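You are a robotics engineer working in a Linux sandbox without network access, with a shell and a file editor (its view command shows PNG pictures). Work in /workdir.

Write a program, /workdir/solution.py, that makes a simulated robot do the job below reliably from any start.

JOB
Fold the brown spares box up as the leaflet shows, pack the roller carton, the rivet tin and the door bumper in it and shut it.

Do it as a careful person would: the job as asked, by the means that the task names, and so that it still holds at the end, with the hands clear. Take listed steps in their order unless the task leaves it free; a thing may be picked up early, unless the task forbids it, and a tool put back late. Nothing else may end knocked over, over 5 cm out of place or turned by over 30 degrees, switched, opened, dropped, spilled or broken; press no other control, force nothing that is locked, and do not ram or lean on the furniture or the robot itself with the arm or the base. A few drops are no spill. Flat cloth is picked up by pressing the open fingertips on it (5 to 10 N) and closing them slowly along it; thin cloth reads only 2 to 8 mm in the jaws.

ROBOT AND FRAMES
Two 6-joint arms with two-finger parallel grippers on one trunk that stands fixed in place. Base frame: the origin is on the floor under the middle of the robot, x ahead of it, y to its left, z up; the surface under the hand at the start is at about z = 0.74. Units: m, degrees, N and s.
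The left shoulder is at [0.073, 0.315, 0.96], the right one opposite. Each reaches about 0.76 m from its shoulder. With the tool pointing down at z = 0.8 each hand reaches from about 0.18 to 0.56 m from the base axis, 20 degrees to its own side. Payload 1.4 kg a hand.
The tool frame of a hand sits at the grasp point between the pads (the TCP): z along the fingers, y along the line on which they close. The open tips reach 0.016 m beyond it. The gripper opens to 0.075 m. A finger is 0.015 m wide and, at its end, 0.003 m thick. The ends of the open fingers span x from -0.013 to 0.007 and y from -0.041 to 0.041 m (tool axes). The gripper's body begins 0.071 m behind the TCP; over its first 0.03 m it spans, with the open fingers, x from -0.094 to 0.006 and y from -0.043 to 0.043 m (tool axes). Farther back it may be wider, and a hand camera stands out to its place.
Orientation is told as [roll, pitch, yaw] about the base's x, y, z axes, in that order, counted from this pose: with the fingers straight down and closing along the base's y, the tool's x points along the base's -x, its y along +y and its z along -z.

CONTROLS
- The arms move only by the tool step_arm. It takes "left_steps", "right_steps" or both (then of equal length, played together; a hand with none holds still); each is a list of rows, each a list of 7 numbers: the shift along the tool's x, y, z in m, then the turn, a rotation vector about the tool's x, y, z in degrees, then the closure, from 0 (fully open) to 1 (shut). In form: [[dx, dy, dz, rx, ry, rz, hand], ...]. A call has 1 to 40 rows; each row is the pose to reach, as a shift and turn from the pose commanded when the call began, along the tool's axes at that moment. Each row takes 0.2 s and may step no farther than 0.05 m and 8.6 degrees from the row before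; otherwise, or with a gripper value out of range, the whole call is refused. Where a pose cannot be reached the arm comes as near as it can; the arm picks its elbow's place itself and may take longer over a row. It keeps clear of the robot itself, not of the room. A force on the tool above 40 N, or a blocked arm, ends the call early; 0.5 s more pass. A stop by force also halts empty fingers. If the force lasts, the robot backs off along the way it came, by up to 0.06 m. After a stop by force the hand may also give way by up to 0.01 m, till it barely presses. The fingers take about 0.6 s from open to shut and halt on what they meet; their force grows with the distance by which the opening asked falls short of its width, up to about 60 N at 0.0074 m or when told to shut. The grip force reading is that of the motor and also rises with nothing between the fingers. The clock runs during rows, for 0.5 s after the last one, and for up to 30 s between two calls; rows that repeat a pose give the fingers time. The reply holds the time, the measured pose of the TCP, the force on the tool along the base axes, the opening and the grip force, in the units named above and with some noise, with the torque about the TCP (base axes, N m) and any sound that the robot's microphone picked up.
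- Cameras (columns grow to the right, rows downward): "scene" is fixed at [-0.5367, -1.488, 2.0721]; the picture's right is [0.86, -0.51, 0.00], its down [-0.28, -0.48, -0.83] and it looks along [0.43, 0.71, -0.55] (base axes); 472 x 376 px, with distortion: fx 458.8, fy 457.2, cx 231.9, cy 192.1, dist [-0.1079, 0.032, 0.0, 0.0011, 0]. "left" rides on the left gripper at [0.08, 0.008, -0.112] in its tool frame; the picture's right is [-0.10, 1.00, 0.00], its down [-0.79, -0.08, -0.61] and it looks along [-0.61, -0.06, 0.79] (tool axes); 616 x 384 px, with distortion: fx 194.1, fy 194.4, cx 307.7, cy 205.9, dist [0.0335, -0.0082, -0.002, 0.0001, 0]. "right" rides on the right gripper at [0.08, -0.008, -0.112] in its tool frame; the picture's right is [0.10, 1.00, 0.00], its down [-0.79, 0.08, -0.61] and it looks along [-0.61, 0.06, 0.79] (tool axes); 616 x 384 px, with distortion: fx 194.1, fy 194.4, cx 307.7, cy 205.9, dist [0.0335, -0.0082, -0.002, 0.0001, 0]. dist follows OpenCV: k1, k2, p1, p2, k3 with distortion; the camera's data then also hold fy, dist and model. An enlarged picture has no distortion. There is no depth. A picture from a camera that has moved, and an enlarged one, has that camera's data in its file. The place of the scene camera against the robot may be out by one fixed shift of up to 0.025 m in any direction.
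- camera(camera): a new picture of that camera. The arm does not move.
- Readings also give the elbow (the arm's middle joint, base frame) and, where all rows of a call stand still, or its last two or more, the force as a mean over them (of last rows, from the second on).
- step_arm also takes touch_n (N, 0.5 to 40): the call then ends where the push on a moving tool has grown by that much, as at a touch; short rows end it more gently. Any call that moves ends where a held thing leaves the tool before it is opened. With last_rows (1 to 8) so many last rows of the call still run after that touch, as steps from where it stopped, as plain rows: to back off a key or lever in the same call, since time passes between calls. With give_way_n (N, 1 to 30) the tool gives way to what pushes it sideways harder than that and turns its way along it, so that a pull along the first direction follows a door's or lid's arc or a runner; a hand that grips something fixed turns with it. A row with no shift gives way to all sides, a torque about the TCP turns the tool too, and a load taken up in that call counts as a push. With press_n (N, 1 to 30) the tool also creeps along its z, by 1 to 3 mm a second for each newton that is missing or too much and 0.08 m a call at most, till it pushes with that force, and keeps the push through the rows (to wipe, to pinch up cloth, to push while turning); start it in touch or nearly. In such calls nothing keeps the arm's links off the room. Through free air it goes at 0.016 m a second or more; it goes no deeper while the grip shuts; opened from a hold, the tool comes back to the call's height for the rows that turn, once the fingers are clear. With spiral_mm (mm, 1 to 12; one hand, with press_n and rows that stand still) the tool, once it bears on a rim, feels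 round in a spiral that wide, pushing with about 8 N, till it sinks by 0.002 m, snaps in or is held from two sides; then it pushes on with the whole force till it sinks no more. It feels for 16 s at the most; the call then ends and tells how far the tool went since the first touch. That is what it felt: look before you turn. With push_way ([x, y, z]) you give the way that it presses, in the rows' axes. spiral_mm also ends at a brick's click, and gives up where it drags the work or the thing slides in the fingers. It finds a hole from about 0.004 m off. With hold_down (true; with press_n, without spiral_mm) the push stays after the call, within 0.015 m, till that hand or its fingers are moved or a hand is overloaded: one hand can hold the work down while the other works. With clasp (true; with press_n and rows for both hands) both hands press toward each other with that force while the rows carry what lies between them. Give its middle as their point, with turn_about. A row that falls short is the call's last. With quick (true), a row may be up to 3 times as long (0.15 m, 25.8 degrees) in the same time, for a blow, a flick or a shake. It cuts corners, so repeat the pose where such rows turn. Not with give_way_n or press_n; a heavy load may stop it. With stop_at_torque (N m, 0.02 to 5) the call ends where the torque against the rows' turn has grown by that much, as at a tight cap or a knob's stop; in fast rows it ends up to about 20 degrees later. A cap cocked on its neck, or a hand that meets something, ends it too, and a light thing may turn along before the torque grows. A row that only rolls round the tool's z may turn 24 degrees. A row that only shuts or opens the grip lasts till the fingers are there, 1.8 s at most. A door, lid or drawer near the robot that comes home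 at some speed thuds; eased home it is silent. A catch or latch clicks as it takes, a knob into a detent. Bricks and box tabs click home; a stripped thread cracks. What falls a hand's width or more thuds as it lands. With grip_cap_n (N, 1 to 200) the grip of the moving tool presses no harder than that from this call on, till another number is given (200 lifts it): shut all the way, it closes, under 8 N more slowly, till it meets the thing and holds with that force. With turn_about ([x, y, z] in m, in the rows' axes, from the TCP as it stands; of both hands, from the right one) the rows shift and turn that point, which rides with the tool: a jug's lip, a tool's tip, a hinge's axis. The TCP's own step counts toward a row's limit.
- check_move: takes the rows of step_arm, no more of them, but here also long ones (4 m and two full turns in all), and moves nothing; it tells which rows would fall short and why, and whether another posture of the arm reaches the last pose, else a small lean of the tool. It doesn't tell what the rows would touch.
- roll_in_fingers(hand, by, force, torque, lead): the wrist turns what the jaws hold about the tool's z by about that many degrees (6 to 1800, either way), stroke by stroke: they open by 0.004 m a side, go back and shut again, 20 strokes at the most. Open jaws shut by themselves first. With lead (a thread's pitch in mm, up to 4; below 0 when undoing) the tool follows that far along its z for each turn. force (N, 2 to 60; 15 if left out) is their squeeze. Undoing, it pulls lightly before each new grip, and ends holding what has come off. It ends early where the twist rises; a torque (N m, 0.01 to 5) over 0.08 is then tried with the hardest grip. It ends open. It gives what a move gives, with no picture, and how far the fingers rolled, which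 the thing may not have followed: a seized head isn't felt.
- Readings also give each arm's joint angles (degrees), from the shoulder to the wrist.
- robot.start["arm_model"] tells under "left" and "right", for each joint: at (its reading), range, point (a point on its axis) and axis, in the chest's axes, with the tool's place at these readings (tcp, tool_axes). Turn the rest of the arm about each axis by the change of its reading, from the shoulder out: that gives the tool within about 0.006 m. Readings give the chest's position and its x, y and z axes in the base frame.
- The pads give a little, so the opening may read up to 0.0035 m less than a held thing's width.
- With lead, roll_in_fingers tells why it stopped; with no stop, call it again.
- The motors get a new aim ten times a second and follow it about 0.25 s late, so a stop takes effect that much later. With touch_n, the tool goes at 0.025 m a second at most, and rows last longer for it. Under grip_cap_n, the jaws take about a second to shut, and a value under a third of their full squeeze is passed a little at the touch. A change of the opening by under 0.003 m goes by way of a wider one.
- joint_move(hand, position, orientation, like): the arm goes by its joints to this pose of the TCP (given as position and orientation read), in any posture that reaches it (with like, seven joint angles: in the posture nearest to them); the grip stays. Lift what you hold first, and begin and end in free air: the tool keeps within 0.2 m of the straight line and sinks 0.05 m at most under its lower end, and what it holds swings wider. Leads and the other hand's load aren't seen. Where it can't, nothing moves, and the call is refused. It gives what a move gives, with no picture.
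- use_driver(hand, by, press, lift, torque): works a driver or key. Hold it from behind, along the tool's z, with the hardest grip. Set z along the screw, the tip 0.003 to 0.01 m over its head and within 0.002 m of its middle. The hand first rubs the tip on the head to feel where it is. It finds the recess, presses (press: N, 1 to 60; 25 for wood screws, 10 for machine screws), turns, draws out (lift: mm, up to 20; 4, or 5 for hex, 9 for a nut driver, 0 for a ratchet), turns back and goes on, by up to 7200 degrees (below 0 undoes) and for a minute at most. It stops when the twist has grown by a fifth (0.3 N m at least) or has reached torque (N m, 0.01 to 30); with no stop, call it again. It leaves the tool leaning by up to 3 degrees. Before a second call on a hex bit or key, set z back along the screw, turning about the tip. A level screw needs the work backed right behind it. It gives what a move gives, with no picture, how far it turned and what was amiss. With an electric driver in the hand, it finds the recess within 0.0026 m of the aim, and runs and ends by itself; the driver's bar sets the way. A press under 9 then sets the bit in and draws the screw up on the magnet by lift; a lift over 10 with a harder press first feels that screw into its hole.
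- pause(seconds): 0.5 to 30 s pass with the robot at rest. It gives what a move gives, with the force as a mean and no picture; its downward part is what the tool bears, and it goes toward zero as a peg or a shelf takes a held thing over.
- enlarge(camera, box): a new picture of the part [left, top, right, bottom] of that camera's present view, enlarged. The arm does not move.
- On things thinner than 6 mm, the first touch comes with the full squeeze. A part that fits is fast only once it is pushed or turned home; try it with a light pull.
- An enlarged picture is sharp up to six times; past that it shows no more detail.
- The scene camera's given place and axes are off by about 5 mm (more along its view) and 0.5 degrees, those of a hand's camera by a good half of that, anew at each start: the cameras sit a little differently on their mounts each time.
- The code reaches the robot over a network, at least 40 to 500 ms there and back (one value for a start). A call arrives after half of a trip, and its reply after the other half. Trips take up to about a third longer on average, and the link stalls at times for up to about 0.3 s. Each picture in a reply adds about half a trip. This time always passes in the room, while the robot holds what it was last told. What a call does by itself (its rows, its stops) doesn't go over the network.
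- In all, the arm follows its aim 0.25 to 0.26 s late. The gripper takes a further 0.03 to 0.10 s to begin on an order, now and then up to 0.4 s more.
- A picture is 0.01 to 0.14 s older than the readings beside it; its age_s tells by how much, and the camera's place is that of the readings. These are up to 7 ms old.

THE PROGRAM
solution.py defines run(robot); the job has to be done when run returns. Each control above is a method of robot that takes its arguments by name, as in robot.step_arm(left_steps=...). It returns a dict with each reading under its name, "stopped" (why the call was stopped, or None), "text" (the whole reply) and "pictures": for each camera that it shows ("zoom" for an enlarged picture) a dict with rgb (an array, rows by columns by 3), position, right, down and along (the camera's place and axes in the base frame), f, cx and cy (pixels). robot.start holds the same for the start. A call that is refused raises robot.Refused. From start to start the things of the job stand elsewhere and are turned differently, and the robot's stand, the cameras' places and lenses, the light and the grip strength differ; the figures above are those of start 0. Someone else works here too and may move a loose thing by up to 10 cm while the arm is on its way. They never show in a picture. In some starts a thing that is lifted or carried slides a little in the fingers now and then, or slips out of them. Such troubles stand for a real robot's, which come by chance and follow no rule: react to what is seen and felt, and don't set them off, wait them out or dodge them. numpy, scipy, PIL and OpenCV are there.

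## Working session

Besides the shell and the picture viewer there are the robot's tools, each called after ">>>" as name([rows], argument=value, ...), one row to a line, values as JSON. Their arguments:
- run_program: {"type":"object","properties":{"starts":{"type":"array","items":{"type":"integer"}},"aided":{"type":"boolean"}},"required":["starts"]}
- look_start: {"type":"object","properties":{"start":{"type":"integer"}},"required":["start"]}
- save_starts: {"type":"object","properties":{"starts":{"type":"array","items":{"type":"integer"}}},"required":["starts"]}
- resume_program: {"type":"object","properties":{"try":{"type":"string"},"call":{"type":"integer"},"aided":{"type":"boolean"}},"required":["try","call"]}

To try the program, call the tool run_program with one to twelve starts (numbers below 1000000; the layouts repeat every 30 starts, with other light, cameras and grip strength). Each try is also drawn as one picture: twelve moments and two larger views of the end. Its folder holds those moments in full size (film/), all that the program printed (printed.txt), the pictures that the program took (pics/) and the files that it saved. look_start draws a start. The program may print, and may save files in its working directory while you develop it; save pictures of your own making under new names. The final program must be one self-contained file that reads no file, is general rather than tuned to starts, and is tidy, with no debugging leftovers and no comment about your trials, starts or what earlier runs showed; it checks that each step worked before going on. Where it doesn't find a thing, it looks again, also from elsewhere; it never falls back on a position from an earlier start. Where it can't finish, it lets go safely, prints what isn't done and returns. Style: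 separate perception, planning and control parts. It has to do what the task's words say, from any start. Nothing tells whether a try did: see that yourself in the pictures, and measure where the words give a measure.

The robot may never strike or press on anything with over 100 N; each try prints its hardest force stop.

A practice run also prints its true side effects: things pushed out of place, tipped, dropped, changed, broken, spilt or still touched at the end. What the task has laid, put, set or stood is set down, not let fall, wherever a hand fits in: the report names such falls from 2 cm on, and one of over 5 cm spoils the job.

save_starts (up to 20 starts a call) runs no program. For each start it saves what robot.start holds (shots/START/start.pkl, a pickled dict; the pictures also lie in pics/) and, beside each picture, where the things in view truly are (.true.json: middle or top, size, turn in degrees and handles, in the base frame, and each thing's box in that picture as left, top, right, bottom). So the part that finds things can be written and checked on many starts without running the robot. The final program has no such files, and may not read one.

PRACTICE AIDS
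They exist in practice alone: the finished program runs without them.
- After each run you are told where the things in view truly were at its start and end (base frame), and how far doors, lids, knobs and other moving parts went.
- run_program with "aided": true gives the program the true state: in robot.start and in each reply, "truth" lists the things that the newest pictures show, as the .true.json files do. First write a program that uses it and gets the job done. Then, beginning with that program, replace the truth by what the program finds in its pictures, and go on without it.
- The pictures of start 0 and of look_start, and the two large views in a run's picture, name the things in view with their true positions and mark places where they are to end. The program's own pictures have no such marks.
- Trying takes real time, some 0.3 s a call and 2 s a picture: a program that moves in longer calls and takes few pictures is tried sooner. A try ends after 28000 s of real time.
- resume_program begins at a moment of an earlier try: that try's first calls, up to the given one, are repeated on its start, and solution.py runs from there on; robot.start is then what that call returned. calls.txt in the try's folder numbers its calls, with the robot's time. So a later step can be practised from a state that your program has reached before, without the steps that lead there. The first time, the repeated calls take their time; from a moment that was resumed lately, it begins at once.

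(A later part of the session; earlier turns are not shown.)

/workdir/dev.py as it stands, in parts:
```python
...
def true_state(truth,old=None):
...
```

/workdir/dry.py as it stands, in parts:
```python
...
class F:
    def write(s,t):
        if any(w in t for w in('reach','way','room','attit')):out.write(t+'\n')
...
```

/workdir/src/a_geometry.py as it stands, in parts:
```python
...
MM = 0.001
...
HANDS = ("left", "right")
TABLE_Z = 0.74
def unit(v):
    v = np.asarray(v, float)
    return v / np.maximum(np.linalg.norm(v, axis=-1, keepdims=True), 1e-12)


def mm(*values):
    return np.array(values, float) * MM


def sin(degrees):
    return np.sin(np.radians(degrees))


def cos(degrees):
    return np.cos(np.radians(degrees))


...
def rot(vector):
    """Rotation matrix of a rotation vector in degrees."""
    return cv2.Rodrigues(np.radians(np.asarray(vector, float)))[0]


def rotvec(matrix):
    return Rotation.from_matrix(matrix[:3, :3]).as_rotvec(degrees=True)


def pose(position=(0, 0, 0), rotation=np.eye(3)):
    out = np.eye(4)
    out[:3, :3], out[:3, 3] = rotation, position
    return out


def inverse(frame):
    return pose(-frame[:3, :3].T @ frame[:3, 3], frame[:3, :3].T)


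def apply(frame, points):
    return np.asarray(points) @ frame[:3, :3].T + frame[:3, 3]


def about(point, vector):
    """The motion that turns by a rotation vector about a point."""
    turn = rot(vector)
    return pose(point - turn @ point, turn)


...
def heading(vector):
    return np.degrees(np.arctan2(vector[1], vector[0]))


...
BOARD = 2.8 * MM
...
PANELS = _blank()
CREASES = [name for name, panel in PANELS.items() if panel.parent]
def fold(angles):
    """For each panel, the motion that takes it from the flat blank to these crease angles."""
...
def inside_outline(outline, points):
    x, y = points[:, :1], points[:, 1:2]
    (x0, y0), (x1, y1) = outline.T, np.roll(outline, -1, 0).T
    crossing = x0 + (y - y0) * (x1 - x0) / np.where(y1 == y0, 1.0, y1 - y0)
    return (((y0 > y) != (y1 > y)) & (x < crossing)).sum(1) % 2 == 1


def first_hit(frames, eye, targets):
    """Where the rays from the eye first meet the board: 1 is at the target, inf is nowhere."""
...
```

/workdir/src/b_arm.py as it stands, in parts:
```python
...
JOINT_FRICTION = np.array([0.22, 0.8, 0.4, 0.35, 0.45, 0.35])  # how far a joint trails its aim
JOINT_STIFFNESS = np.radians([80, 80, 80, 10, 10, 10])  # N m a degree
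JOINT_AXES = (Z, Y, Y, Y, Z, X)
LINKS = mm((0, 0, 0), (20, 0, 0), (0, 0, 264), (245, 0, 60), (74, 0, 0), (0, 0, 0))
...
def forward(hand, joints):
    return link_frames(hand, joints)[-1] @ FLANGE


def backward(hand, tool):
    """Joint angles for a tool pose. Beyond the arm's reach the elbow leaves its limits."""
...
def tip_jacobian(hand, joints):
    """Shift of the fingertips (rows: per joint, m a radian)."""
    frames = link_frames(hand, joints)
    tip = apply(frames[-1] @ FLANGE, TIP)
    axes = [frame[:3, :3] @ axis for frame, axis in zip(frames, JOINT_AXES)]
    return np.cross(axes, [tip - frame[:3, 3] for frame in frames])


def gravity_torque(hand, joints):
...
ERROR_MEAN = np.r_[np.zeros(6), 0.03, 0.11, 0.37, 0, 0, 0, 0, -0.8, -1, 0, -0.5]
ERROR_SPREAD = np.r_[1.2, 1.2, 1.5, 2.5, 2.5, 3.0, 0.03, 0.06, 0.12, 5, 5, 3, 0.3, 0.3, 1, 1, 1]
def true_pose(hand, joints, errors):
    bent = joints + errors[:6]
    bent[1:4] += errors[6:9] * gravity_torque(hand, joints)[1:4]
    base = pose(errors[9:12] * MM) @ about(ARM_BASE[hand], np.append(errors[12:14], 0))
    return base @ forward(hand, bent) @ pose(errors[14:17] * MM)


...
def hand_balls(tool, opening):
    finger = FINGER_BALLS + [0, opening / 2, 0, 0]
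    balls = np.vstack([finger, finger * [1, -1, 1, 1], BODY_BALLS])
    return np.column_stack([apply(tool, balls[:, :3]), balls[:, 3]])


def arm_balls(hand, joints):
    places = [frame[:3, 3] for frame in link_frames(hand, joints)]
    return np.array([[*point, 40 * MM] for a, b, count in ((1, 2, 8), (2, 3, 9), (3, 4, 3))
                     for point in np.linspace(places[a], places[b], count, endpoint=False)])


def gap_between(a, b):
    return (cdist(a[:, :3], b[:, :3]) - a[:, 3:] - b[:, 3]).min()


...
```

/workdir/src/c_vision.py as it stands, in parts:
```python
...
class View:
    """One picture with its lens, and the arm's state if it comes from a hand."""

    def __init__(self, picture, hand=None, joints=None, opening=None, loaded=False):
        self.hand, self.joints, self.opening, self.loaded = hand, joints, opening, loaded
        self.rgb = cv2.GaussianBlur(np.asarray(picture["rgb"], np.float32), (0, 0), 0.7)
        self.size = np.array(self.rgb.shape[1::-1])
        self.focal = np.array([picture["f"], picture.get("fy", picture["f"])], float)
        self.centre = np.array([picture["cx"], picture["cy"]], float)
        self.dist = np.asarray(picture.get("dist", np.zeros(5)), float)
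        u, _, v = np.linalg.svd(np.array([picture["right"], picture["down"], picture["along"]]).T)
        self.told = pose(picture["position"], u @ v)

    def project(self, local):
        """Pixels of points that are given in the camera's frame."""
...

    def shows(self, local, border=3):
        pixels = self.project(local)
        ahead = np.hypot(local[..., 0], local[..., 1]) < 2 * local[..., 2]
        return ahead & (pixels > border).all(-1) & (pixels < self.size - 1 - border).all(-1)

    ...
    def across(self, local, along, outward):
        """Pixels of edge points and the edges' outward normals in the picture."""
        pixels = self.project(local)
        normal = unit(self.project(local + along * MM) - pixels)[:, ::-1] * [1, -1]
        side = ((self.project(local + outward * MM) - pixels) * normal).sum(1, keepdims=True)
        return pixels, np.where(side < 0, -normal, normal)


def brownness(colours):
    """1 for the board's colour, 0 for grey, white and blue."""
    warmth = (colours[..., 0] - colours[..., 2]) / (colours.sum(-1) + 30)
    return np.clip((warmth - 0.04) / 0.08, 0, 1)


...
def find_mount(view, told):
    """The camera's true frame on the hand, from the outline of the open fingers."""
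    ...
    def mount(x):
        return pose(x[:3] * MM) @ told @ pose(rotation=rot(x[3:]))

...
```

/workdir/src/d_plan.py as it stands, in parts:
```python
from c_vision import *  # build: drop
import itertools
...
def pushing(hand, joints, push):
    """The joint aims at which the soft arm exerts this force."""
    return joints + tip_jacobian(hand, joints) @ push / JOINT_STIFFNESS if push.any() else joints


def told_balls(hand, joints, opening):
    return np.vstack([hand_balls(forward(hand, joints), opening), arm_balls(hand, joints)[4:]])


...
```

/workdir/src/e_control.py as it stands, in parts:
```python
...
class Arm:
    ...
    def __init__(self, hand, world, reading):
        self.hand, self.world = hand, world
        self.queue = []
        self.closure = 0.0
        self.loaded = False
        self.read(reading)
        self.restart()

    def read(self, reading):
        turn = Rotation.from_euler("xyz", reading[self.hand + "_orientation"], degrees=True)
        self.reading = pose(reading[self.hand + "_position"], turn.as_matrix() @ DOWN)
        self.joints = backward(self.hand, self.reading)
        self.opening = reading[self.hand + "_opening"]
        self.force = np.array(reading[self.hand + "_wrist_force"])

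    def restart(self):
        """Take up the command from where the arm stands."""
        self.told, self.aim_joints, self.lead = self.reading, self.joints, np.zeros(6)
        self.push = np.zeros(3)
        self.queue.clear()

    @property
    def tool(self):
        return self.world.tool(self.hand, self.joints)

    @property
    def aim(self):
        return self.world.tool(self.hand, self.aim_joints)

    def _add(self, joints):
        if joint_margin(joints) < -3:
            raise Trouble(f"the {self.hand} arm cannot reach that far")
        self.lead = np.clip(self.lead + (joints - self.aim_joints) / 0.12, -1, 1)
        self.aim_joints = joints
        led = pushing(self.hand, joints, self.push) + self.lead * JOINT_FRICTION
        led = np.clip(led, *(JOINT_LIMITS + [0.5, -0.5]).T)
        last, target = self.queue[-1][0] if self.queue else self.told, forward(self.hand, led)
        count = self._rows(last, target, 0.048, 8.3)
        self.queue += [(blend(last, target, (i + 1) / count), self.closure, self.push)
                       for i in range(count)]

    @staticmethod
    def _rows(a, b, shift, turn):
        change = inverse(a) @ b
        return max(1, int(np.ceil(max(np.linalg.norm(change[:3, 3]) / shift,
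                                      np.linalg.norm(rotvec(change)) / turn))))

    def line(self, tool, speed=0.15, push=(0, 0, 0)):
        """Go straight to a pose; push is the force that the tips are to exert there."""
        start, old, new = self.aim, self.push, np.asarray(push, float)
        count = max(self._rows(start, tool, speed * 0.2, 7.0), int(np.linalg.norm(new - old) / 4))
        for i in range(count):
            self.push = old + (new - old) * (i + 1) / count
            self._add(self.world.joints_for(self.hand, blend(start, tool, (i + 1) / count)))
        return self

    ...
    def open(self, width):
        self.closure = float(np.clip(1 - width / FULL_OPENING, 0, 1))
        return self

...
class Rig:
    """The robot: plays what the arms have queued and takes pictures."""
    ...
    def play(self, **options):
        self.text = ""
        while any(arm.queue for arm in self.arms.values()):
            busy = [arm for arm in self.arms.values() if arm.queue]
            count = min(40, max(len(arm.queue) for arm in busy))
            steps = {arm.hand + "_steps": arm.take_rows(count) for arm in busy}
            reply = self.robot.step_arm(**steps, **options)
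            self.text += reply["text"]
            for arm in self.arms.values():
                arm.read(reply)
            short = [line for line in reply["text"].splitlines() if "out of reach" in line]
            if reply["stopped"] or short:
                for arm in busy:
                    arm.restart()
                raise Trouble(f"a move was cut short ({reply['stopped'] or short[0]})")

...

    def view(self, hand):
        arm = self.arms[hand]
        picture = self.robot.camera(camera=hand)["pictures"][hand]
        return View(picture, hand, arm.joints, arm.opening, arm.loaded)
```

>>> run_program(starts=[24], aided=true)

```text
start 24: the program ran to its end; ended at 105 s after 126 calls; force stops 1, the hardest at 40 N; side effects: none; picture: runs/023_start24/film.png
truly, at the start (base frame, m): brown spares box middle [0.443, 0.001, 0.741], turned -176.0 degrees; roller carton middle [0.434, 0.289, 0.751], turned -118.0 degrees; brown spares box inside top [0.443, 0.0, 0.743], turned -176.0 degrees; rivet tin middle [0.554, 0.323, 0.75], turned -109.0 degrees; door bumper middle [0.408, -0.417, 0.75], turned 85.0 degrees; brown spares box right front ear middle [0.319, 0.096, 0.741], turned to -0.0 degrees (shut 90.0, open 0.0); brown spares box wall top middle [0.435, 0.134, 0.741], turned to -0.0 degrees (shut 90.0, open 0.0); brown spares box inner wall middle [0.433, 0.164, 0.741], turned to -0.0 degrees (shut 90.0, open 0.0); brown spares box front wall middle [0.437, 0.104, 0.741], turned to -0.0 degrees (shut 90.0, open 0.0); brown spares box right side middle [0.325, -0.006, 0.741], turned to 0.0 degrees (shut 90.0, open 0.0); brown spares box right back ear middle [0.332, -0.109, 0.741], turned to 0.0 degrees (shut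 90.0, open 0.0); brown spares box right lid wing middle [0.35, -0.21, 0.741], turned to 0.0 degrees (shut 90.0, open 0.0); brown spares box back wall middle [0.45, -0.102, 0.741], turned to -0.0 degrees (shut 90.0, open 0.0); brown spares box left front ear middle [0.554, 0.111, 0.741], turned to -0.0 degrees (shut 90.0, open 0.0); brown spares box lid middle [0.457, -0.2, 0.741], turned to 0.0 degrees (shut 90.0, open 0.0); brown spares box left side middle [0.561, 0.009, 0.741], turned to 0.0 degrees (shut 90.0, open 0.0)
truly, at the end (base frame, m): brown spares box middle [0.5, 0.002, 0.741], turned -179.0 degrees; roller carton middle [0.434, 0.289, 0.751], turned -118.0 degrees; brown spares box inside top [0.5, 0.001, 0.743], turned -179.0 degrees; rivet tin middle [0.554, 0.323, 0.75], turned -109.0 degrees; door bumper middle [0.408, -0.417, 0.75], turned 85.0 degrees; brown spares box lid flap middle [0.505, -0.292, 0.741], turned to 0.0 degrees (shut 90.0, open 0.0); brown spares box right lid wing middle [0.397, -0.204, 0.742], turned to 0.0 degrees (shut 90.0, open 0.0); brown spares box lid middle [0.504, -0.199, 0.741], turned to -0.0 degrees (shut 90.0, open 0.0); brown spares box right side middle [0.382, 0.0, 0.742], turned to 0.0 degrees (shut 90.0, open 0.0); brown spares box back wall middle [0.502, -0.101, 0.741], turned to -0.0 degrees (shut 90.0, open 0.0); brown spares box front wall middle [0.499, 0.106, 0.742], turned to 0.0 degrees (shut 90.0, open 0.0); brown spares box right back ear middle [0.384, -0.102, 0.742], turned to 0.0 degrees (shut 90.0, open 0.0); brown spares box right front ear middle [0.381, 0.103, 0.742], turned to 0.1 degrees (shut 90.0, open 0.0); brown spares box wall top middle [0.498, 0.136, 0.742], turned to 0.0 degrees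 (shut 90.0, open 0.0); brown spares box left side middle [0.619, 0.004, 0.742], turned to 0.1 degrees (shut 90.0, open 0.0); brown spares box left lid wing middle [0.611, -0.2, 0.742], turned to 0.1 degrees (shut 90.0, open 0.0)
truly, parts that move: brown spares box right front ear turns from 90 (shut) to 0 (open) degrees: -0 at the start, -0 to 0.1 on the way, 0.1 at the end; brown spares box wall top turns from 90 (shut) to 0 (open) degrees: -0 at the start, -0 to -0 on the way, 0 at the end; brown spares box inner wall turns from 90 (shut) to 0 (open) degrees: -0 at the start, -0 to -0 on the way, 0 at the end; brown spares box front wall turns from 90 (shut) to 0 (open) degrees: -0 at the start, -0 to 0.1 on the way, 0 at the end; brown spares box right side turns from 90 (shut) to 0 (open) degrees: 0 at the start, 0 to 7.6 on the way, 0 at the end; brown spares box right back ear turns from 90 (shut) to 0 (open) degrees: 0 at the start, 0 to 0 on the way, 0 at the end; brown spares box right lid wing turns from 90 (shut) to 0 (open) degrees: 0 at the start, 0 to 0 on the way, 0 at the end; brown spares box back wall turns from 90 (shut) to 0 (open) degrees: -0 at the start, -0 to -0 on the way, -0 at the end
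== lean28 0.0
lean28 a move was cut short (stopped in row 4 (right hand): the force on the tool passed its limit at 40 N (the readings are from after the stop); the commanded pose is now the measured one)
== lean12 -0.0
down tip [-156.     5.4    1. ] f [ 0.  0. -4.] op 0 [-0.0] box [ 0. -0.] 0
touch tip [-144.4    6.4    3.2] f [ 2.  0. -1.] op 0 [0.4] box [27.  1.] -1
6 tip [-136.6   16.9   20.7] f [ 1. -0.  1.] op 0 [0.3] box [32.  1.] -2
rest 0.3
== lean12 ramp8 0.3
down tip [-155.1    6.4    1.1] f [ 1.  1. -4.] op 0 [0.3] box [0. 0.] 0
touch tip [-117.4   10.4    8.1] f [ 2.  1. -2.] op 0 [-0.0] box [ 1. -0.] 0
6 tip [-104.4   20.3   25.8] f [1. 0. 1.] op 0 [-0.0] box [ 1. -0.] 0
rest 0.0
== pad lean12 0.0
down tip [-157.     5.1    3.9] f [ 1.  0. -5.] op 74 [0.0] box [0. 0.] 0
touch tip [-148.3    5.     4. ] f [ 7.  1. -5.] op 75 [0.0] box [-0.  0.] 0
6 tip [-141.7    6.4    7.5] f [5. 1. 2.] op 75 [1.7] box [ 7. -0.] 0
rest 1.1
== pad lean25 1.1
down tip [-154.9    8.8    5.7] f [ 1.  1. -6.] op 74 [1.1] box [0. 0.] 0
touch tip [-143.3    7.9    5.8] f [ 5.  1. -5.] op 75 [0.9] box [ 5. -1.] 0
6 tip [-141.7    8.6    9.2] f [5. 0. 2.] op 75 [2.5] box [ 7. -1.] 0
12 tip [-141.8    8.4   11.3] f [ 4. -1.  4.] op 75 [5.3] box [11. -0.] 0
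16 tip [-142.1    8.4   14. ] f [ 3. -1.  4.] op 75 [7.6] box [14. -0.] 0
rest -0.0
down tip [-123.2   26.    13.9] f [  2.   1. -28.] op 75 [0.0] box [-0.  0.] 0
grip tip [-123.    27.9   13. ] f [  2.   1. -28.] op 54 [0.0] box [-0.  0.] 0
10 tip [-108.9   17.4   18.3] f [  1.   1. -26.] op 30 [0.0] box [0. 0.] 0
20 tip [-88.6   8.5  20.6] f [ -0.   1. -24.] op 0 [0.0] box [0. 0.] 0
30 tip [-66.1   1.5  21.1] f [ -1.   1. -23.] op 0 [0.0] box [0. 0.] 0
the left arm cannot reach that far
14 [-0.5  9.3  2.4  0.8  5.1  2.1] [-39.5  38.9 -87.9] [-6.3  3.1  2. ]
17 [-0.2  9.4  2.2  0.6  5.1  2.1] [-39.   41.3 -84.3] [0.  0.2 2.5]
20 [-0.2  9.9  2.9  1.1  5.3  1.7] [-47.   47.6 -87.8] [-5.9  4.1  5.3]
23 [-0.1 10.9  3.5  2.5  5.5  1.7] [-59.6  56.9 -95.8] [-7.1  4.5  7.9]
26 [-0.1 11.9  4.3  3.6  5.9  1.5] [ -72.5   66.5 -103.6] [3.3 0.3 9.7]
29 [ 0.  12.8  5.   4.7  6.   1.4] [ -84.3   75.3 -109.4] [-2.2  2.7 12.2]
32 [-0.1 13.8  5.7  5.9  6.5  1.2] [ -97.6   84.3 -115. ] [ 0.8  1.1 14.9]
```

```bash
cd /workdir
cat > /tmp/a.py <<'E'
import sys;sys.path.insert(0,'/workdir')
from dev import *
import re
C=pickle.load(open('runs/023_start24/C.pkl','rb'))
al=lambda h,T,o:told_balls(h,backward(h,T),o)
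nm=lambda i:'fin%d'%(i%46) if i<92 else 'rail%d'%(i-92) if i<117 else 'mot' if i<123 else 'cam' if i<130 else 'arm%d'%(i-130)
for OP in 0,.075:
  ok=[];bad=[]
  for Lt,Lr,Ps,op,t in C:
    if op!=OP or 'body' in t:continue
    m=re.findall(r'\(row (\d+)',t);k=min(map(int,m))-1 if m else None;A=al('left',Lr,op)
    if k is None:ok.append(round(min(gap_between(A,al('right',p,op)) for p in Ps)*1000))
    elif k:
        B=al('right',Ps[k],op);D=cdist(A[:,:3],B[:,:3])-A[:,3:]-B[:,3];i,j=np.unravel_index(D.argmin(),D.shape)
        bad.append((round(D.min()*1000),nm(i),nm(j)))
  print(sorted(ok));print(' '.join('%d:%s/%s'%b for b in sorted(bad)))
E
python /tmp/a.py
```

```text
[-10, -9, 19, 42, 48]
-22:rail1/cam -17:fin38/fin45 -16:fin40/rail24 -14:fin34/rail4 -11:fin25/rail24 -11:fin35/rail24 -10:fin40/mot -8:fin20/rail24 -6:fin20/rail4 -5:fin35/rail19 -4:fin10/rail23 -3:fin34/rail4 -1:rail20/mot 0:fin35/rail14 1:fin45/mot 2:fin25/rail19 2:rail20/arm14 2:rail20/arm15 3:rail20/arm14 8:fin45/arm15 9:fin5/rail4 10:rail20/arm15 15:rail20/arm15 16:fin15/rail24 16:rail20/arm15 17:rail20/arm13 17:rail20/arm15 19:fin34/rail24 24:rail20/arm15 28:rail20/arm15 30:fin2/rail14 30:fin40/rail20 35:fin44/mot 35:rail20/arm15 38:fin5/rail20 40:fin30/rail23 41:fin15/rail20 42:rail20/arm15 43:fin10/rail23 44:fin15/rail20 48:fin28/rail20 48:fin30/rail20 50:rail20/arm15 50:rail20/arm15 59:rail20/arm15
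[]
-13:fin8/fin42 -10:fin4/fin42 -9:fin2/fin43 -8:fin2/fin42 -8:fin25/rail4 -6:fin35/rail23 -1:fin5/fin41 0:fin30/rail24 1:fin45/arm15 2:fin45/arm15 3:fin20/rail24 3:fin45/mot 4:fin2/fin45 4:fin5/rail24 5:fin5/fin45 7:fin45/arm15 9:fin45/arm15 12:fin22/fin45 13:fin10/fin45 13:fin2/fin45 15:fin0/fin43 23:fin45/arm15 26:fin28/rail24 27:fin2/fin44 29:fin0/fin42 30:fin25/rail24 31:fin40/mot 38:fin25/rail21 38:fin35/mot 38:fin45/arm15
```

```bash
cd /workdir && sed -i "s/^al=.*/w=W('007_start24');al=lambda h,T,o:Posture(w,h,backward(h,T),o).true if h in sys.argv else told_balls(h,backward(h,T),o)/" /tmp/a.py && python /tmp/a.py left right;  python /tmp/a.py left | sed 's/:[a-z0-9\/]*//g'
```

```text
[-5, -3, 19, 44, 50]
-20:fin40/rail24 -20:rail1/cam -18:fin38/rail4 -17:fin35/rail24 -15:fin43/rail20 -14:fin20/rail24 -12:fin30/rail24 -12:fin40/rail24 -10:fin40/mot -5:fin20/rail4 -5:fin45/mot -4:fin40/rail9 -3:fin15/rail23 -3:fin35/rail24 -2:fin25/rail19 -1:fin35/rail14 2:fin10/rail22 5:rail20/arm15 6:rail20/arm15 9:fin45/arm15 11:fin10/rail4 14:rail20/arm15 17:fin20/rail24 17:rail20/arm15 18:rail20/arm15 19:fin38/rail24 19:rail20/arm13 21:rail20/arm15 26:fin40/rail20 28:rail20/arm15 31:rail20/arm15 32:fin5/rail14 33:fin44/mot 39:rail20/arm15 40:fin40/mot 41:fin8/rail20 43:fin20/rail20 43:fin20/rail20 45:fin15/rail23 46:fin30/rail20 46:rail20/arm15 49:fin37/rail20 51:fin40/rail20 54:rail20/arm15 57:fin40/rail20
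[]
-13:fin13/fin42 -12:fin4/fin42 -10:fin5/fin42 -9:fin25/rail4 -7:fin5/fin43 -5:fin40/mot -4:fin45/mot 0:fin30/rail24 0:fin45/mot 1:fin45/mot 2:fin10/rail24 2:fin5/fin45 3:fin25/rail24 5:fin5/fin45 6:fin45/arm15 10:fin1/fin43 10:fin2/fin45 11:fin45/arm15 13:fin27/fin45 14:fin45/arm15 15:fin35/rail24 23:fin2/fin44 26:fin45/mot 27:fin30/rail23 29:fin0/fin42 29:fin40/mot 31:fin40/mot 36:fin30/rail21 37:fin40/mot 39:fin30/mot
[-12, -11, 21, 43, 49]
-26 -18 -16 -15 -12 -10 -9 -8 -7 -4 -2 -1 1 1 1 2 4 5 6 9 11 14 17 18 18 19 21 21 28 30 31 32 36 39 41 42 43 46 46 46 49 50 54 55 61
[]
-13 -13 -7 -6 -6 -5 0 2 4 5 6 6 6 6 8 11 12 14 14 14 16 26 28 28 29 32 32 39 40 41
```

```bash
cd /workdir && cat > /tmp/b.py <<'E'
import sys;sys.path.insert(0,'/workdir')
from dev import *
import re
C=pickle.load(open('runs/023_start24/C.pkl','rb'))
al=lambda h,T,o:told_balls(h,backward(h,T),o)
nm=lambda i:'fin%d'%(i%46) if i<92 else 'rail%d'%(i-92) if i<117 else 'mot' if i<123 else 'cam' if i<130 else 'arm%d'%(i-130)
print((C[0][0]-C[0][1])[:3,3]*1000,rotvec(C[0][0]@inverse(C[0][1])))
for OP,o in (0,0),(0,.075),(.075,.075):
  D=[]
  for Lt,Lr,Ps,op,t in C:
    m=re.findall(r'\(row (\d+)',t);k=min(map(int,m))-1 if m else None
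    if op==OP and 'body' not in t and k:D.append((al('left',Lr,o),al('right',Ps[k],o)))
  def f(x,full=0):
    M=pose(x[:3]*MM)@about(Lr[:3,3],x[4:7])
    return np.r_[[gap_between(np.c_[apply(M,A[:,:3]),A[:,3]],B)*1000-x[3] for A,B in D],x[4:7]]
  r=least_squares(f,np.zeros(7),loss='soft_l1',f_scale=3);print(OP,o,r.x,np.sort(r.fun[:-3]).round())
E
python /tmp/b.py
```

```text
[-21.4  14.3 -86.3] [10.6  6.7 -0.5]
0 0 [-38.8  -8.2  18.4 -14.1  18.2  -9.9 -10.2] [-19. -13.  -8.  -7.  -7.  -4.  -4.  -4.  -4.  -3.  -3.  -3.  -3.  -2.  -2.  -2.  -1.   0.   0.   0.   0.   0.   0.   0.   0.   1.   1.   1.   1.   1.   1.   2.   2.
   2.   2.   2.   2.   2.   3.   3.   6.   8.   9.  16.  19.]
0 0.075 [ -6.3 -46.9  -2.7 -12.6 -15.8 -19.  -10.7] [-16.  -8.  -5.  -4.  -4.  -3.  -3.  -3.  -3.  -3.  -2.  -2.  -2.  -2.  -2.  -1.  -0.  -0.  -0.  -0.  -0.   0.   0.   0.   0.   1.   1.   1.   1.   1.   1.   1.   2.
   2.   2.   2.   3.   3.   3.   3.   3.   3.   4.   4.  12.]
0.075 0.075 [-25.5 -29.5 -21.6 -15.2   6.7  -1.4 -14.9] [-8. -7. -5. -3. -2. -1. -1. -1. -1. -1. -1. -1. -1. -1. -0. -0.  0.  0.  0.  1.  1.  1.  2.  2.  3.  3.  4.  5.  5.  6.]
```

```bash
cd /workdir && cat > src/c_world.py <<'E'
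from c_vision import *  # build: drop


def _edge_samples():
    """Points along the cut edges of the flat blank: panel number, place, outward direction."""
    owners, places, outwards = [], [], []
    for number, panel in enumerate(PANELS.values()):
        for a, b in zip(panel.outline, np.roll(panel.outline, -1, 0)):
            count = int(np.linalg.norm(b - a) / (4 * MM))
            outward = unit(b - a)[::-1] * [1, -1]
            for point in np.linspace(a, b, count + 1)[1:-1]:
                beyond = np.array([point + outward * 0.5 * MM])
                if not any(inside_outline(other.outline, beyond)[0] for other in PANELS.values()):
                    owners.append(number)
                    places.append([*point, BOARD / 2])
                    outwards.append([*outward, 0])
    return np.array(owners), np.array(places), np.array(outwards)


def _hangs_on(name, crease):
    return name is not None and (name == crease or _hangs_on(PANELS[name].parent, crease))


EDGE_OWNER, EDGE_PLACE, EDGE_OUTWARD = _edge_samples()
HANGS_ON = np.array([[_hangs_on(name, crease) for crease in CREASES] for name in PANELS])


def hidden_by(balls, eye, targets, margin):
    ways, offsets = targets - eye, balls[:, :3] - eye
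    lengths = np.linalg.norm(ways, axis=1, keepdims=True)
    ahead = ways / lengths @ offsets.T
    aside = (offsets ** 2).sum(1) - ahead ** 2
    return ((aside < (balls[:, 3] + margin) ** 2) & (ahead > 0) & (ahead < lengths)).any(1)


class Edges:
    """The cut edges of the box that a picture should show, and where it does show them."""

    def __init__(self, view, camera, box, angles, balls):
        frames = fold(angles)
        stack = np.array([box @ frames[name] for name in PANELS])[EDGE_OWNER]
        middle = np.einsum("nij,nj->ni", stack[:, :3, :3], EDGE_PLACE) + stack[:, :3, 3]
        outward = np.einsum("nij,nj->ni", stack[:, :3, :3], EDGE_OUTWARD)
        eye, back = camera[:3, 3], inverse(camera)
        face = stack[:, :3, 2] * np.sign(((eye - middle) * stack[:, :3, 2]).sum(1))[:, None]
        rim_shows = ((eye - middle) * outward).sum(1) > 0
        points = middle + face * BOARD * np.where(rim_shows, 0.2, 0.5)[:, None]
        pixels, normal = view.across(apply(back, points), np.cross(face, outward) @ camera[:3, :3],
                                     outward @ camera[:3, :3])

        def hit(offset):
            rays = apply(camera, view.rays(pixels + normal * offset) * apply(back, points)[:, 2:])
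            return first_hit(frames, apply(inverse(box), eye), apply(inverse(box), rays))

        keep = view.shows(apply(back, points), 6) & ~hidden_by(balls, eye, points, 2 * MM)
        keep &= (np.abs(hit(-3) - 1) < 0.1) & np.isinf(hit(2.5)) & np.isinf(hit(5))
        self.owner, self.flat = EDGE_OWNER[keep], None
        self.points, self.pixels, self.normal = points[keep], pixels[keep], normal[keep]
        self.view, self.back = view, back
        self.flat = np.einsum("nji,nj->ni", stack[keep, :3, :3], self.points - stack[keep, :3, 3])

    def search(self, reach):
        """How far outward each edge really is (px), or nan."""
        steps = np.arange(-reach - 3, reach + 3.01, 0.5)
        colours = self.view.colours(self.pixels[:, None] + self.normal[:, None] * steps[:, None])
        brown, warm = brownness(colours), colours[..., 0] - colours[..., 2]
        drop = (brown[:, :-12] - brown[:, 12:] > 0.5) * (warm[:, 4:-8] - warm[:, 8:-4])
        best = (drop * (1 - 0.4 * np.abs(steps[6:-6]) / reach)).argmax(1).clip(1, drop.shape[1] - 2)
        a, b, c = (drop[np.arange(len(best)), best + k] for k in (-1, 0, 1))
        offset = steps[best + 6] + np.clip(0.25 * (a - c) / np.minimum(a - 2 * b + c, -1e-3), -1, 1)
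        return np.where((b > 8) & (a > 0) & (c > 0), offset, np.nan)

    def gradient(self):
        """Pixels outward for each metre that a point moves along the base's axes."""
        moved = self.view.project(apply(self.back, self.points[:, None] + np.eye(3) * 1e-4))
        return ((moved - self.pixels[:, None]) * self.normal[:, None]).sum(-1) / 1e-4


class World:
    """What is known: the arms' errors, the box's pose and its creases, with their covariance."""

    ERRORS = {"left": slice(0, 17), "right": slice(23, 40)}
    SLACK = {"left": slice(17, 23), "right": slice(40, 46)}
    BOX, ANGLES = slice(46, 52), slice(52, 66)
    SLACK_SPREAD = np.array([0.1, 0.08, 0.1, 0.2, 0.2, 0.3])

    def __init__(self):
        self.state = np.zeros(66)
        spread = np.full(66, 0.3)
        for hand in HANDS:
            self.state[self.ERRORS[hand]] = ERROR_MEAN
            spread[self.ERRORS[hand]], spread[self.SLACK[hand]] = ERROR_SPREAD, self.SLACK_SPREAD
        spread[self.BOX] = 50, 50, 0.2, 0.1, 0.1, 10
        self.covariance = np.diag(spread ** 2)
        self.mount, self.seen_from = {}, {}

    # ---- reading the state

    @property
    def box(self):
        x, y, z, roll, pitch, yaw = self.state[self.BOX]
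        return pose(mm(x, y, z) + Z * TABLE_Z, rot([roll, pitch, 0]) @ rot(Z * yaw))

    @property
    def angles(self):
        return dict(zip(CREASES, self.state[self.ANGLES]))

    def doubt(self, crease):
        return np.sqrt(np.diag(self.covariance)[self.ANGLES][CREASES.index(crease)])

    def tool(self, hand, joints):
        return true_pose(hand, joints + self.state[self.SLACK[hand]], self.state[self.ERRORS[hand]])

    def camera(self, view):
        return self.tool(view.hand, view.joints) @ self.mount[view.hand]

    def joints_for(self, hand, tool):
        joints = backward(hand, tool)
        for _ in range(3):
            joints = backward(hand, tool @ inverse(self.tool(hand, joints)) @ forward(hand, joints))
        return joints

    def gap_to_things(self, b):
        return ((.635 - b[:, 0]) * cos(20) + (b[:, 2] - .74) * sin(20) - b[:, 3]).min()

    # ---- what the hands have done

    def place_box(self, frame):
        self.state[self.BOX] = *(frame[:2, 3] / MM), 0, 0, 0, heading(frame[:, 0])

    def loosen_box(self, shift, turn):
        self.covariance[self.BOX, self.BOX] += np.diag([shift / MM, shift / MM, 0, 0, 0, turn]) ** 2

    def expect(self, crease, angle, spread):
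        index = self.ANGLES.start + CREASES.index(crease)
        self.covariance[index] = self.covariance[:, index] = 0
        self.state[index], self.covariance[index, index] = angle, spread ** 2

    def forget_slack(self, hand, joints):
        moved = np.abs(joints - self.seen_from.get(hand, joints)).max()
        kept, part = 0.9 * np.exp(-moved / 15), self.SLACK[hand]
        self.state[part] *= kept
        self.covariance[part] *= kept
        self.covariance[:, part] *= kept
        self.covariance[part, part] += np.diag(self.SLACK_SPREAD ** 2) * (1 - kept ** 2)
        self.seen_from[hand] = joints

    # ---- what the cameras show

    def observe(self, view, guess=None):
        """Fit the state to a picture. Gives the share of the expected edges that it shows."""
        self.forget_slack(view.hand, view.joints)
        prior, firmness = self.state.copy(), np.linalg.inv(self.covariance)
        twists = self._camera_twists(view)
        reach, agreeing = None, 0.0
        for turn in range(8):
            camera = self.camera(view)
            edges = Edges(view, camera, self.box, self.angles, self._arms_in(view))
            if len(edges.points) < 15:
                break
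            slopes = self._slopes(edges, camera, twists)
            if reach is None:
                reach = np.clip(3 * np.sqrt((slopes @ self.covariance * slopes).sum(1).max()), 6, 24)
            if guess is not None and turn < 2:
                moved = apply(guess @ inverse(self.box), edges.points)
                offsets = ((view.project(moved) - edges.pixels) * edges.normal).sum(1)
                weights = np.full(len(offsets), 0.05)
            else:
                offsets = edges.search(reach)
                agreeing = (np.abs(offsets) < 1).mean()
                weights = np.nan_to_num(1 / (1 + (offsets / max(reach / 5, 0.6)) ** 2))
                reach = max(3, round(reach * 0.6))
            information = firmness + slopes.T * weights @ slopes
            pull = slopes.T @ np.nan_to_num(weights * offsets) + firmness @ (prior - self.state)
            self.state += np.linalg.solve(information, pull)
        self.last = edges, offsets  # build: drop
        if agreeing < 0.4:
            self.state = prior
        else:
            self.covariance = np.linalg.inv(information)
        return agreeing

    def _arms_in(self, view):
        """The parts of the arms that may hide something from this camera."""
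        parts = []
        for hand, (joints, opening) in view.arms.items():
            balls = hand_balls(self.tool(hand, joints), opening)
            own = hand == view.hand
            parts += [balls[:-7] if own else np.vstack([balls, arm_balls(hand, joints)])]
        return np.vstack(parts)

    def _camera_twists(self, view):
        """Shift and turn (radians) of the camera for each unit of the state."""
        twists, camera = np.zeros((len(self.state), 6)), self.camera(view)
        for index in range(self.ERRORS[view.hand].start, self.SLACK[view.hand].stop):
            self.state[index] += 0.01
            moved = self.camera(view)
            self.state[index] -= 0.01
            twists[index] = *(moved - camera)[:3, 3], *np.radians(rotvec(moved @ inverse(camera)))
        return twists / 0.01

    def _slopes(self, edges, camera, twists):
        """Pixels that each edge point moves outward for each unit of the state."""
        gradient, box = edges.gradient(), self.box

        def moments(point):
            return np.cross(edges.points - point, gradient)

        slopes = -np.hstack([gradient, moments(camera[:3, 3])]) @ twists.T
        slopes[:, self.BOX] = np.hstack([gradient * MM, np.radians(moments(box[:3, 3]))])
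        frames = fold(self.angles)
        for k, crease in enumerate(CREASES):
            frame, panel = box @ frames[crease], PANELS[crease]
            turning = np.radians(moments(apply(frame, panel.pivot)) @ frame[:3, :3] @ panel.axis)
            slopes[:, self.ANGLES.start + k] = turning * HANGS_ON[edges.owner, k]
        return slopes


class Chart:
    """A picture laid out on a level plane, as seen from above. Rows run along x, columns along y."""

    def __init__(self, view, camera, corner, size, cell, height=TABLE_Z):
        self.corner, self.cell = np.asarray(corner, float), cell
        cells = np.stack(np.indices(np.round(np.array(size) / cell).astype(int)), -1)
        self.places = np.dstack([self.corner + cells * cell, np.full(cells.shape[:2], height)])
        local = apply(inverse(camera), self.places)
        self.seen = view.shows(local)
        self.rgb = view.colours(view.project(local))


def find_blank(view, camera):
    """Where the flat blank lies if the camera is where it seems to be, and how well it fits."""
    chart = Chart(view, camera, (-0.25, -0.9), (1.3, 1.8), 5 * MM)
    light = chart.rgb.mean(-1)
    telling = chart.seen & (light > 0.55 * np.median(light[chart.seen]))
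    evidence = ((2 * brownness(chart.rgb) - 1) * telling).astype(np.float32)
    half, best = 72, (0.0, None)
    for yaw in range(-180, 180, 4):
        shape = np.zeros((2 * half + 1,) * 2, np.float32)
        for panel in PANELS.values():
            corners = panel.outline @ rot(Z * yaw)[:2, :2].T / chart.cell + half
            cv2.fillPoly(shape, [np.round(corners[:, ::-1]).astype(np.int32)], 1.0)
        template = 2 * shape - cv2.dilate(shape, np.ones((13, 13), np.uint8))
        fit = cv2.matchTemplate(evidence, template / np.abs(template).sum(), cv2.TM_CCORR)
        row, column = np.unravel_index(fit.argmax(), fit.shape)
        if fit.max() > best[0]:
            best = fit.max(), pose(chart.places[row + half, column + half], rot(Z * yaw))
    return best
E
python - <<'E'
s=open('/workdir/src/c_vision.py').read()
s=s.replace('''hand=None, joints=None, opening=None, loaded=False):
        self.hand, self.joints, self.opening, self.loaded = hand, joints, opening, loaded
''','''hand, arms):
        self.hand, self.arms, self.joints = hand, arms, arms[hand][0]
''').replace("One picture with its lens, and the arm's state if it comes from a hand.","A hand camera's picture with its lens, and each arm's joint angles and opening.")
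s=s.replace('''    def shows(''','''    def rays(self, pixels):
        """Directions in the camera's frame, of depth 1."""
        rays = np.concatenate([(pixels - self.centre) / self.focal, pixels[..., :1] * 0 + 1], -1)
        for _ in range(5):
            rays[..., :2] += (pixels - self.project(rays)) / self.focal
        return rays

    def shows(''')
open('/workdir/src/c_vision.py','w').write(s)
s=open('/workdir/src/d_plan.py').read().replace('from c_vision','from c_world');open('/workdir/src/d_plan.py','w').write(s)
s=open('/workdir/src/e_control.py').read()
s=s.replace('''        arm = self.arms[hand]
        picture = self.robot.camera(camera=hand)["pictures"][hand]
        return View(picture, hand, arm.joints, arm.opening, arm.loaded)''','''        picture = (reply or self.robot.camera(camera=hand))["pictures"][hand]
        return View(picture, hand, {arm.hand: (arm.links, arm.opening) for arm in self.arms.values()})''').replace("def view(self, hand):","def view(self, hand, reply=None):")
s=s.replace('''    @property
    def tool(self):
        return self.world.tool(self.hand, self.joints)
''','''    @property
    def strain(self):
        """How far a load holds each joint off its aim."""
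        return backward(self.hand, self.told) - self.lead * JOINT_FRICTION - self.joints

    @property
    def links(self):
        """The joint angles behind the gears, which give under a load."""
        return self.joints - self.strain * GEAR_GIVE

    @property
    def exerted(self):
        softness = tip_jacobian(self.hand, self.joints) / JOINT_STIFFNESS[:, None]
        return np.linalg.lstsq(softness, self.strain, rcond=None)[0]

    @property
    def tool(self):
        return self.world.tool(self.hand, self.links)
''').replace("        self.loaded = False\n","").replace("for arm in busy:\n                    arm.restart()","for arm in self.arms.values() if reply[\"stopped\"] else busy:\n                    arm.restart()")
s=s.replace('''        count = max(self._rows(start, tool, speed * 0.2, 7.0), int(np.linalg.norm(new - old) / 4))
''','''        count = self._rows(start, pose((new - old) * 2 * MM) @ tool, speed * 0.2, 7.0)
''')
open('/workdir/src/e_control.py','w').write(s)
s=open('/workdir/src/b_arm.py').read()
s=s.replace("JOINT_AXES =","GEAR_GIVE = 0.08  # of a joint's strain; the readings do not show it\nJOINT_AXES =")
s=s.replace("bent[1:4] += errors[6:9] * gravity_torque(hand, joints)[1:4]","bent[1:] += errors[[6, 7, 8, 8, 8]] * gravity_torque(hand, joints)[1:]")
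open('/workdir/src/b_arm.py','w').write(s)
s=open('/workdir/src/d_plan.py').read()
s=s.replace("    return joints + tip_jacobian(hand, joints) @ push / JOINT_STIFFNESS if push.any() else joints","    if not push.any():\n        return joints\n    return joints + tip_jacobian(hand, joints) @ push / JOINT_STIFFNESS * (1 + GEAR_GIVE)")
open('/workdir/src/d_plan.py','w').write(s)
E
cat > t_start.py <<'E'
import sys,json,time;sys.path.insert(0,'/workdir')
from dev import *
class Rb:pass
for n in range(30):
    rb=Rb();rb.start=pickle.load(open(f'shots/{n}/start.pkl','rb'));w=World();rig=Rig(rb,w);V={};t=time.time()
    tr=[]
    for h in ('left','right','scene'):
        d=json.load(open(f'shots/{n}/pics/000_{h}.true.json'));tr+=d if isinstance(d,list) else d['things']
    T=true_state(tr)[0]
    for h in HANDS:
        v=V[h]=rig.view(h,rb.start);w.mount[h],q=find_mount(v,inverse(rig.arms[h].reading)@v.told)
    F=sorted([(*find_blank(V[h],w.camera(V[h])),h) for h in HANDS],key=lambda f:-f[0]);w.place_box(F[0][1]);o=[]
    for s,B,h in F:o.append((h[0],round(float(s),2),round(float(w.observe(V[h],inverse(w.camera(V[h]))@B)),2) if s>.4 else None))
    D=inverse(T)@w.box;print(n,o,D[:2,3]*1000,rotvec(D)[2].round(1),round(time.time()-t,1))
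E
python t_start.py
```

```text
0 [('r', 0.75, 0.88), ('l', 0.53, 0.95)] [-3.1 -6.4] -0.5 0.8
1 [('r', 0.81, 0.98), ('l', 0.77, 0.95)] [ 1.4 -6.6] -2.2 0.8
2 [('r', 0.85, 0.92), ('l', 0.75, 0.94)] [-9.1  1.4] 1.3 0.8
3 [('l', 0.83, 0.92), ('r', 0.83, 0.97)] [-0.8 -0.9] -0.3 0.8
4 [('l', 0.75, 0.9), ('r', 0.67, 0.92)] [-2.1  1.7] 1.4 0.8
5 [('r', 0.81, 0.98), ('l', 0.37, None)] [-0.1 -5. ] -0.1 0.5
6 [('r', 0.81, 0.96), ('l', 0.64, 0.95)] [-2.7  0.7] 0.3 0.6
7 [('r', 0.78, 0.96), ('l', 0.76, 0.94)] [ -4.  -10.1] -2.3 0.5
8 [('r', 0.8, 0.97), ('l', 0.67, 0.94)] [-4.3  6.1] 2.9 0.6
9 [('l', 0.84, 0.93), ('r', 0.75, 0.96)] [-11.8  -5.5] -0.8 0.5
10 [('r', 0.83, 0.97), ('l', 0.76, 0.94)] [0.1 0.7] -0.9 0.5
11 [('r', 0.8, 0.94), ('l', 0.47, 0.98)] [-2.6  0.9] 0.0 0.6
12 [('r', 0.86, 0.95), ('l', 0.71, 0.94)] [ 6. -4.] -4.7 0.6
13 [('r', 0.83, 0.98), ('l', 0.67, 0.92)] [-2.3 -0.7] -2.4 0.6
14 [('l', 0.88, 0.97), ('r', 0.81, 0.96)] [-11.2  -1.9] -3.1 0.5
15 [('r', 0.79, 0.94), ('l', 0.75, 0.94)] [ 2.1 -0. ] -0.3 0.5
16 [('l', 0.84, 0.94), ('r', 0.81, 0.91)] [-7.4 -7.2] -1.6 0.5
17 [('r', 0.87, 0.97), ('l', 0.66, 0.94)] [12.8  2.8] -0.8 0.5
18 [('l', 0.84, 0.97), ('r', 0.78, 0.97)] [ 3.  -0.1] -0.5 0.5
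19 [('l', 0.86, 0.95), ('r', 0.84, 0.95)] [-5.  -0.4] 0.9 0.5
20 [('l', 0.79, 0.94), ('r', 0.77, 0.93)] [-2.  -0.4] 2.2 0.5
21 [('l', 0.79, 0.94), ('r', 0.77, 0.94)] [-3.7 -0.1] 1.0 0.5
22 [('l', 0.84, 0.91), ('r', 0.62, 0.0)] [7.4 3.9] 0.7 0.7
23 [('l', 0.81, 0.93), ('r', 0.81, 0.96)] [0.7 0.6] 2.4 0.8
24 [('l', 0.83, 0.93), ('r', 0.66, 0.94)] [ 0.6 -2. ] 0.8 0.8
25 [('r', 0.81, 0.96), ('l', 0.53, 0.94)] [8.2 6.3] 0.9 0.8
26 [('r', 0.72, 0.95), ('l', 0.5, 0.96)] [ 4.4 -0.8] -0.3 0.8
27 [('r', 0.86, 0.98), ('l', 0.68, 0.96)] [ 2.9 -3.2] -0.4 0.8
28 [('r', 0.86, 0.94), ('l', 0.74, 0.93)] [-4.2 -2.9] -3.5 0.8
29 [('r', 0.79, 0.93), ('l', 0.68, 0.94)] [-5.3  5.4] 3.4 0.8
```

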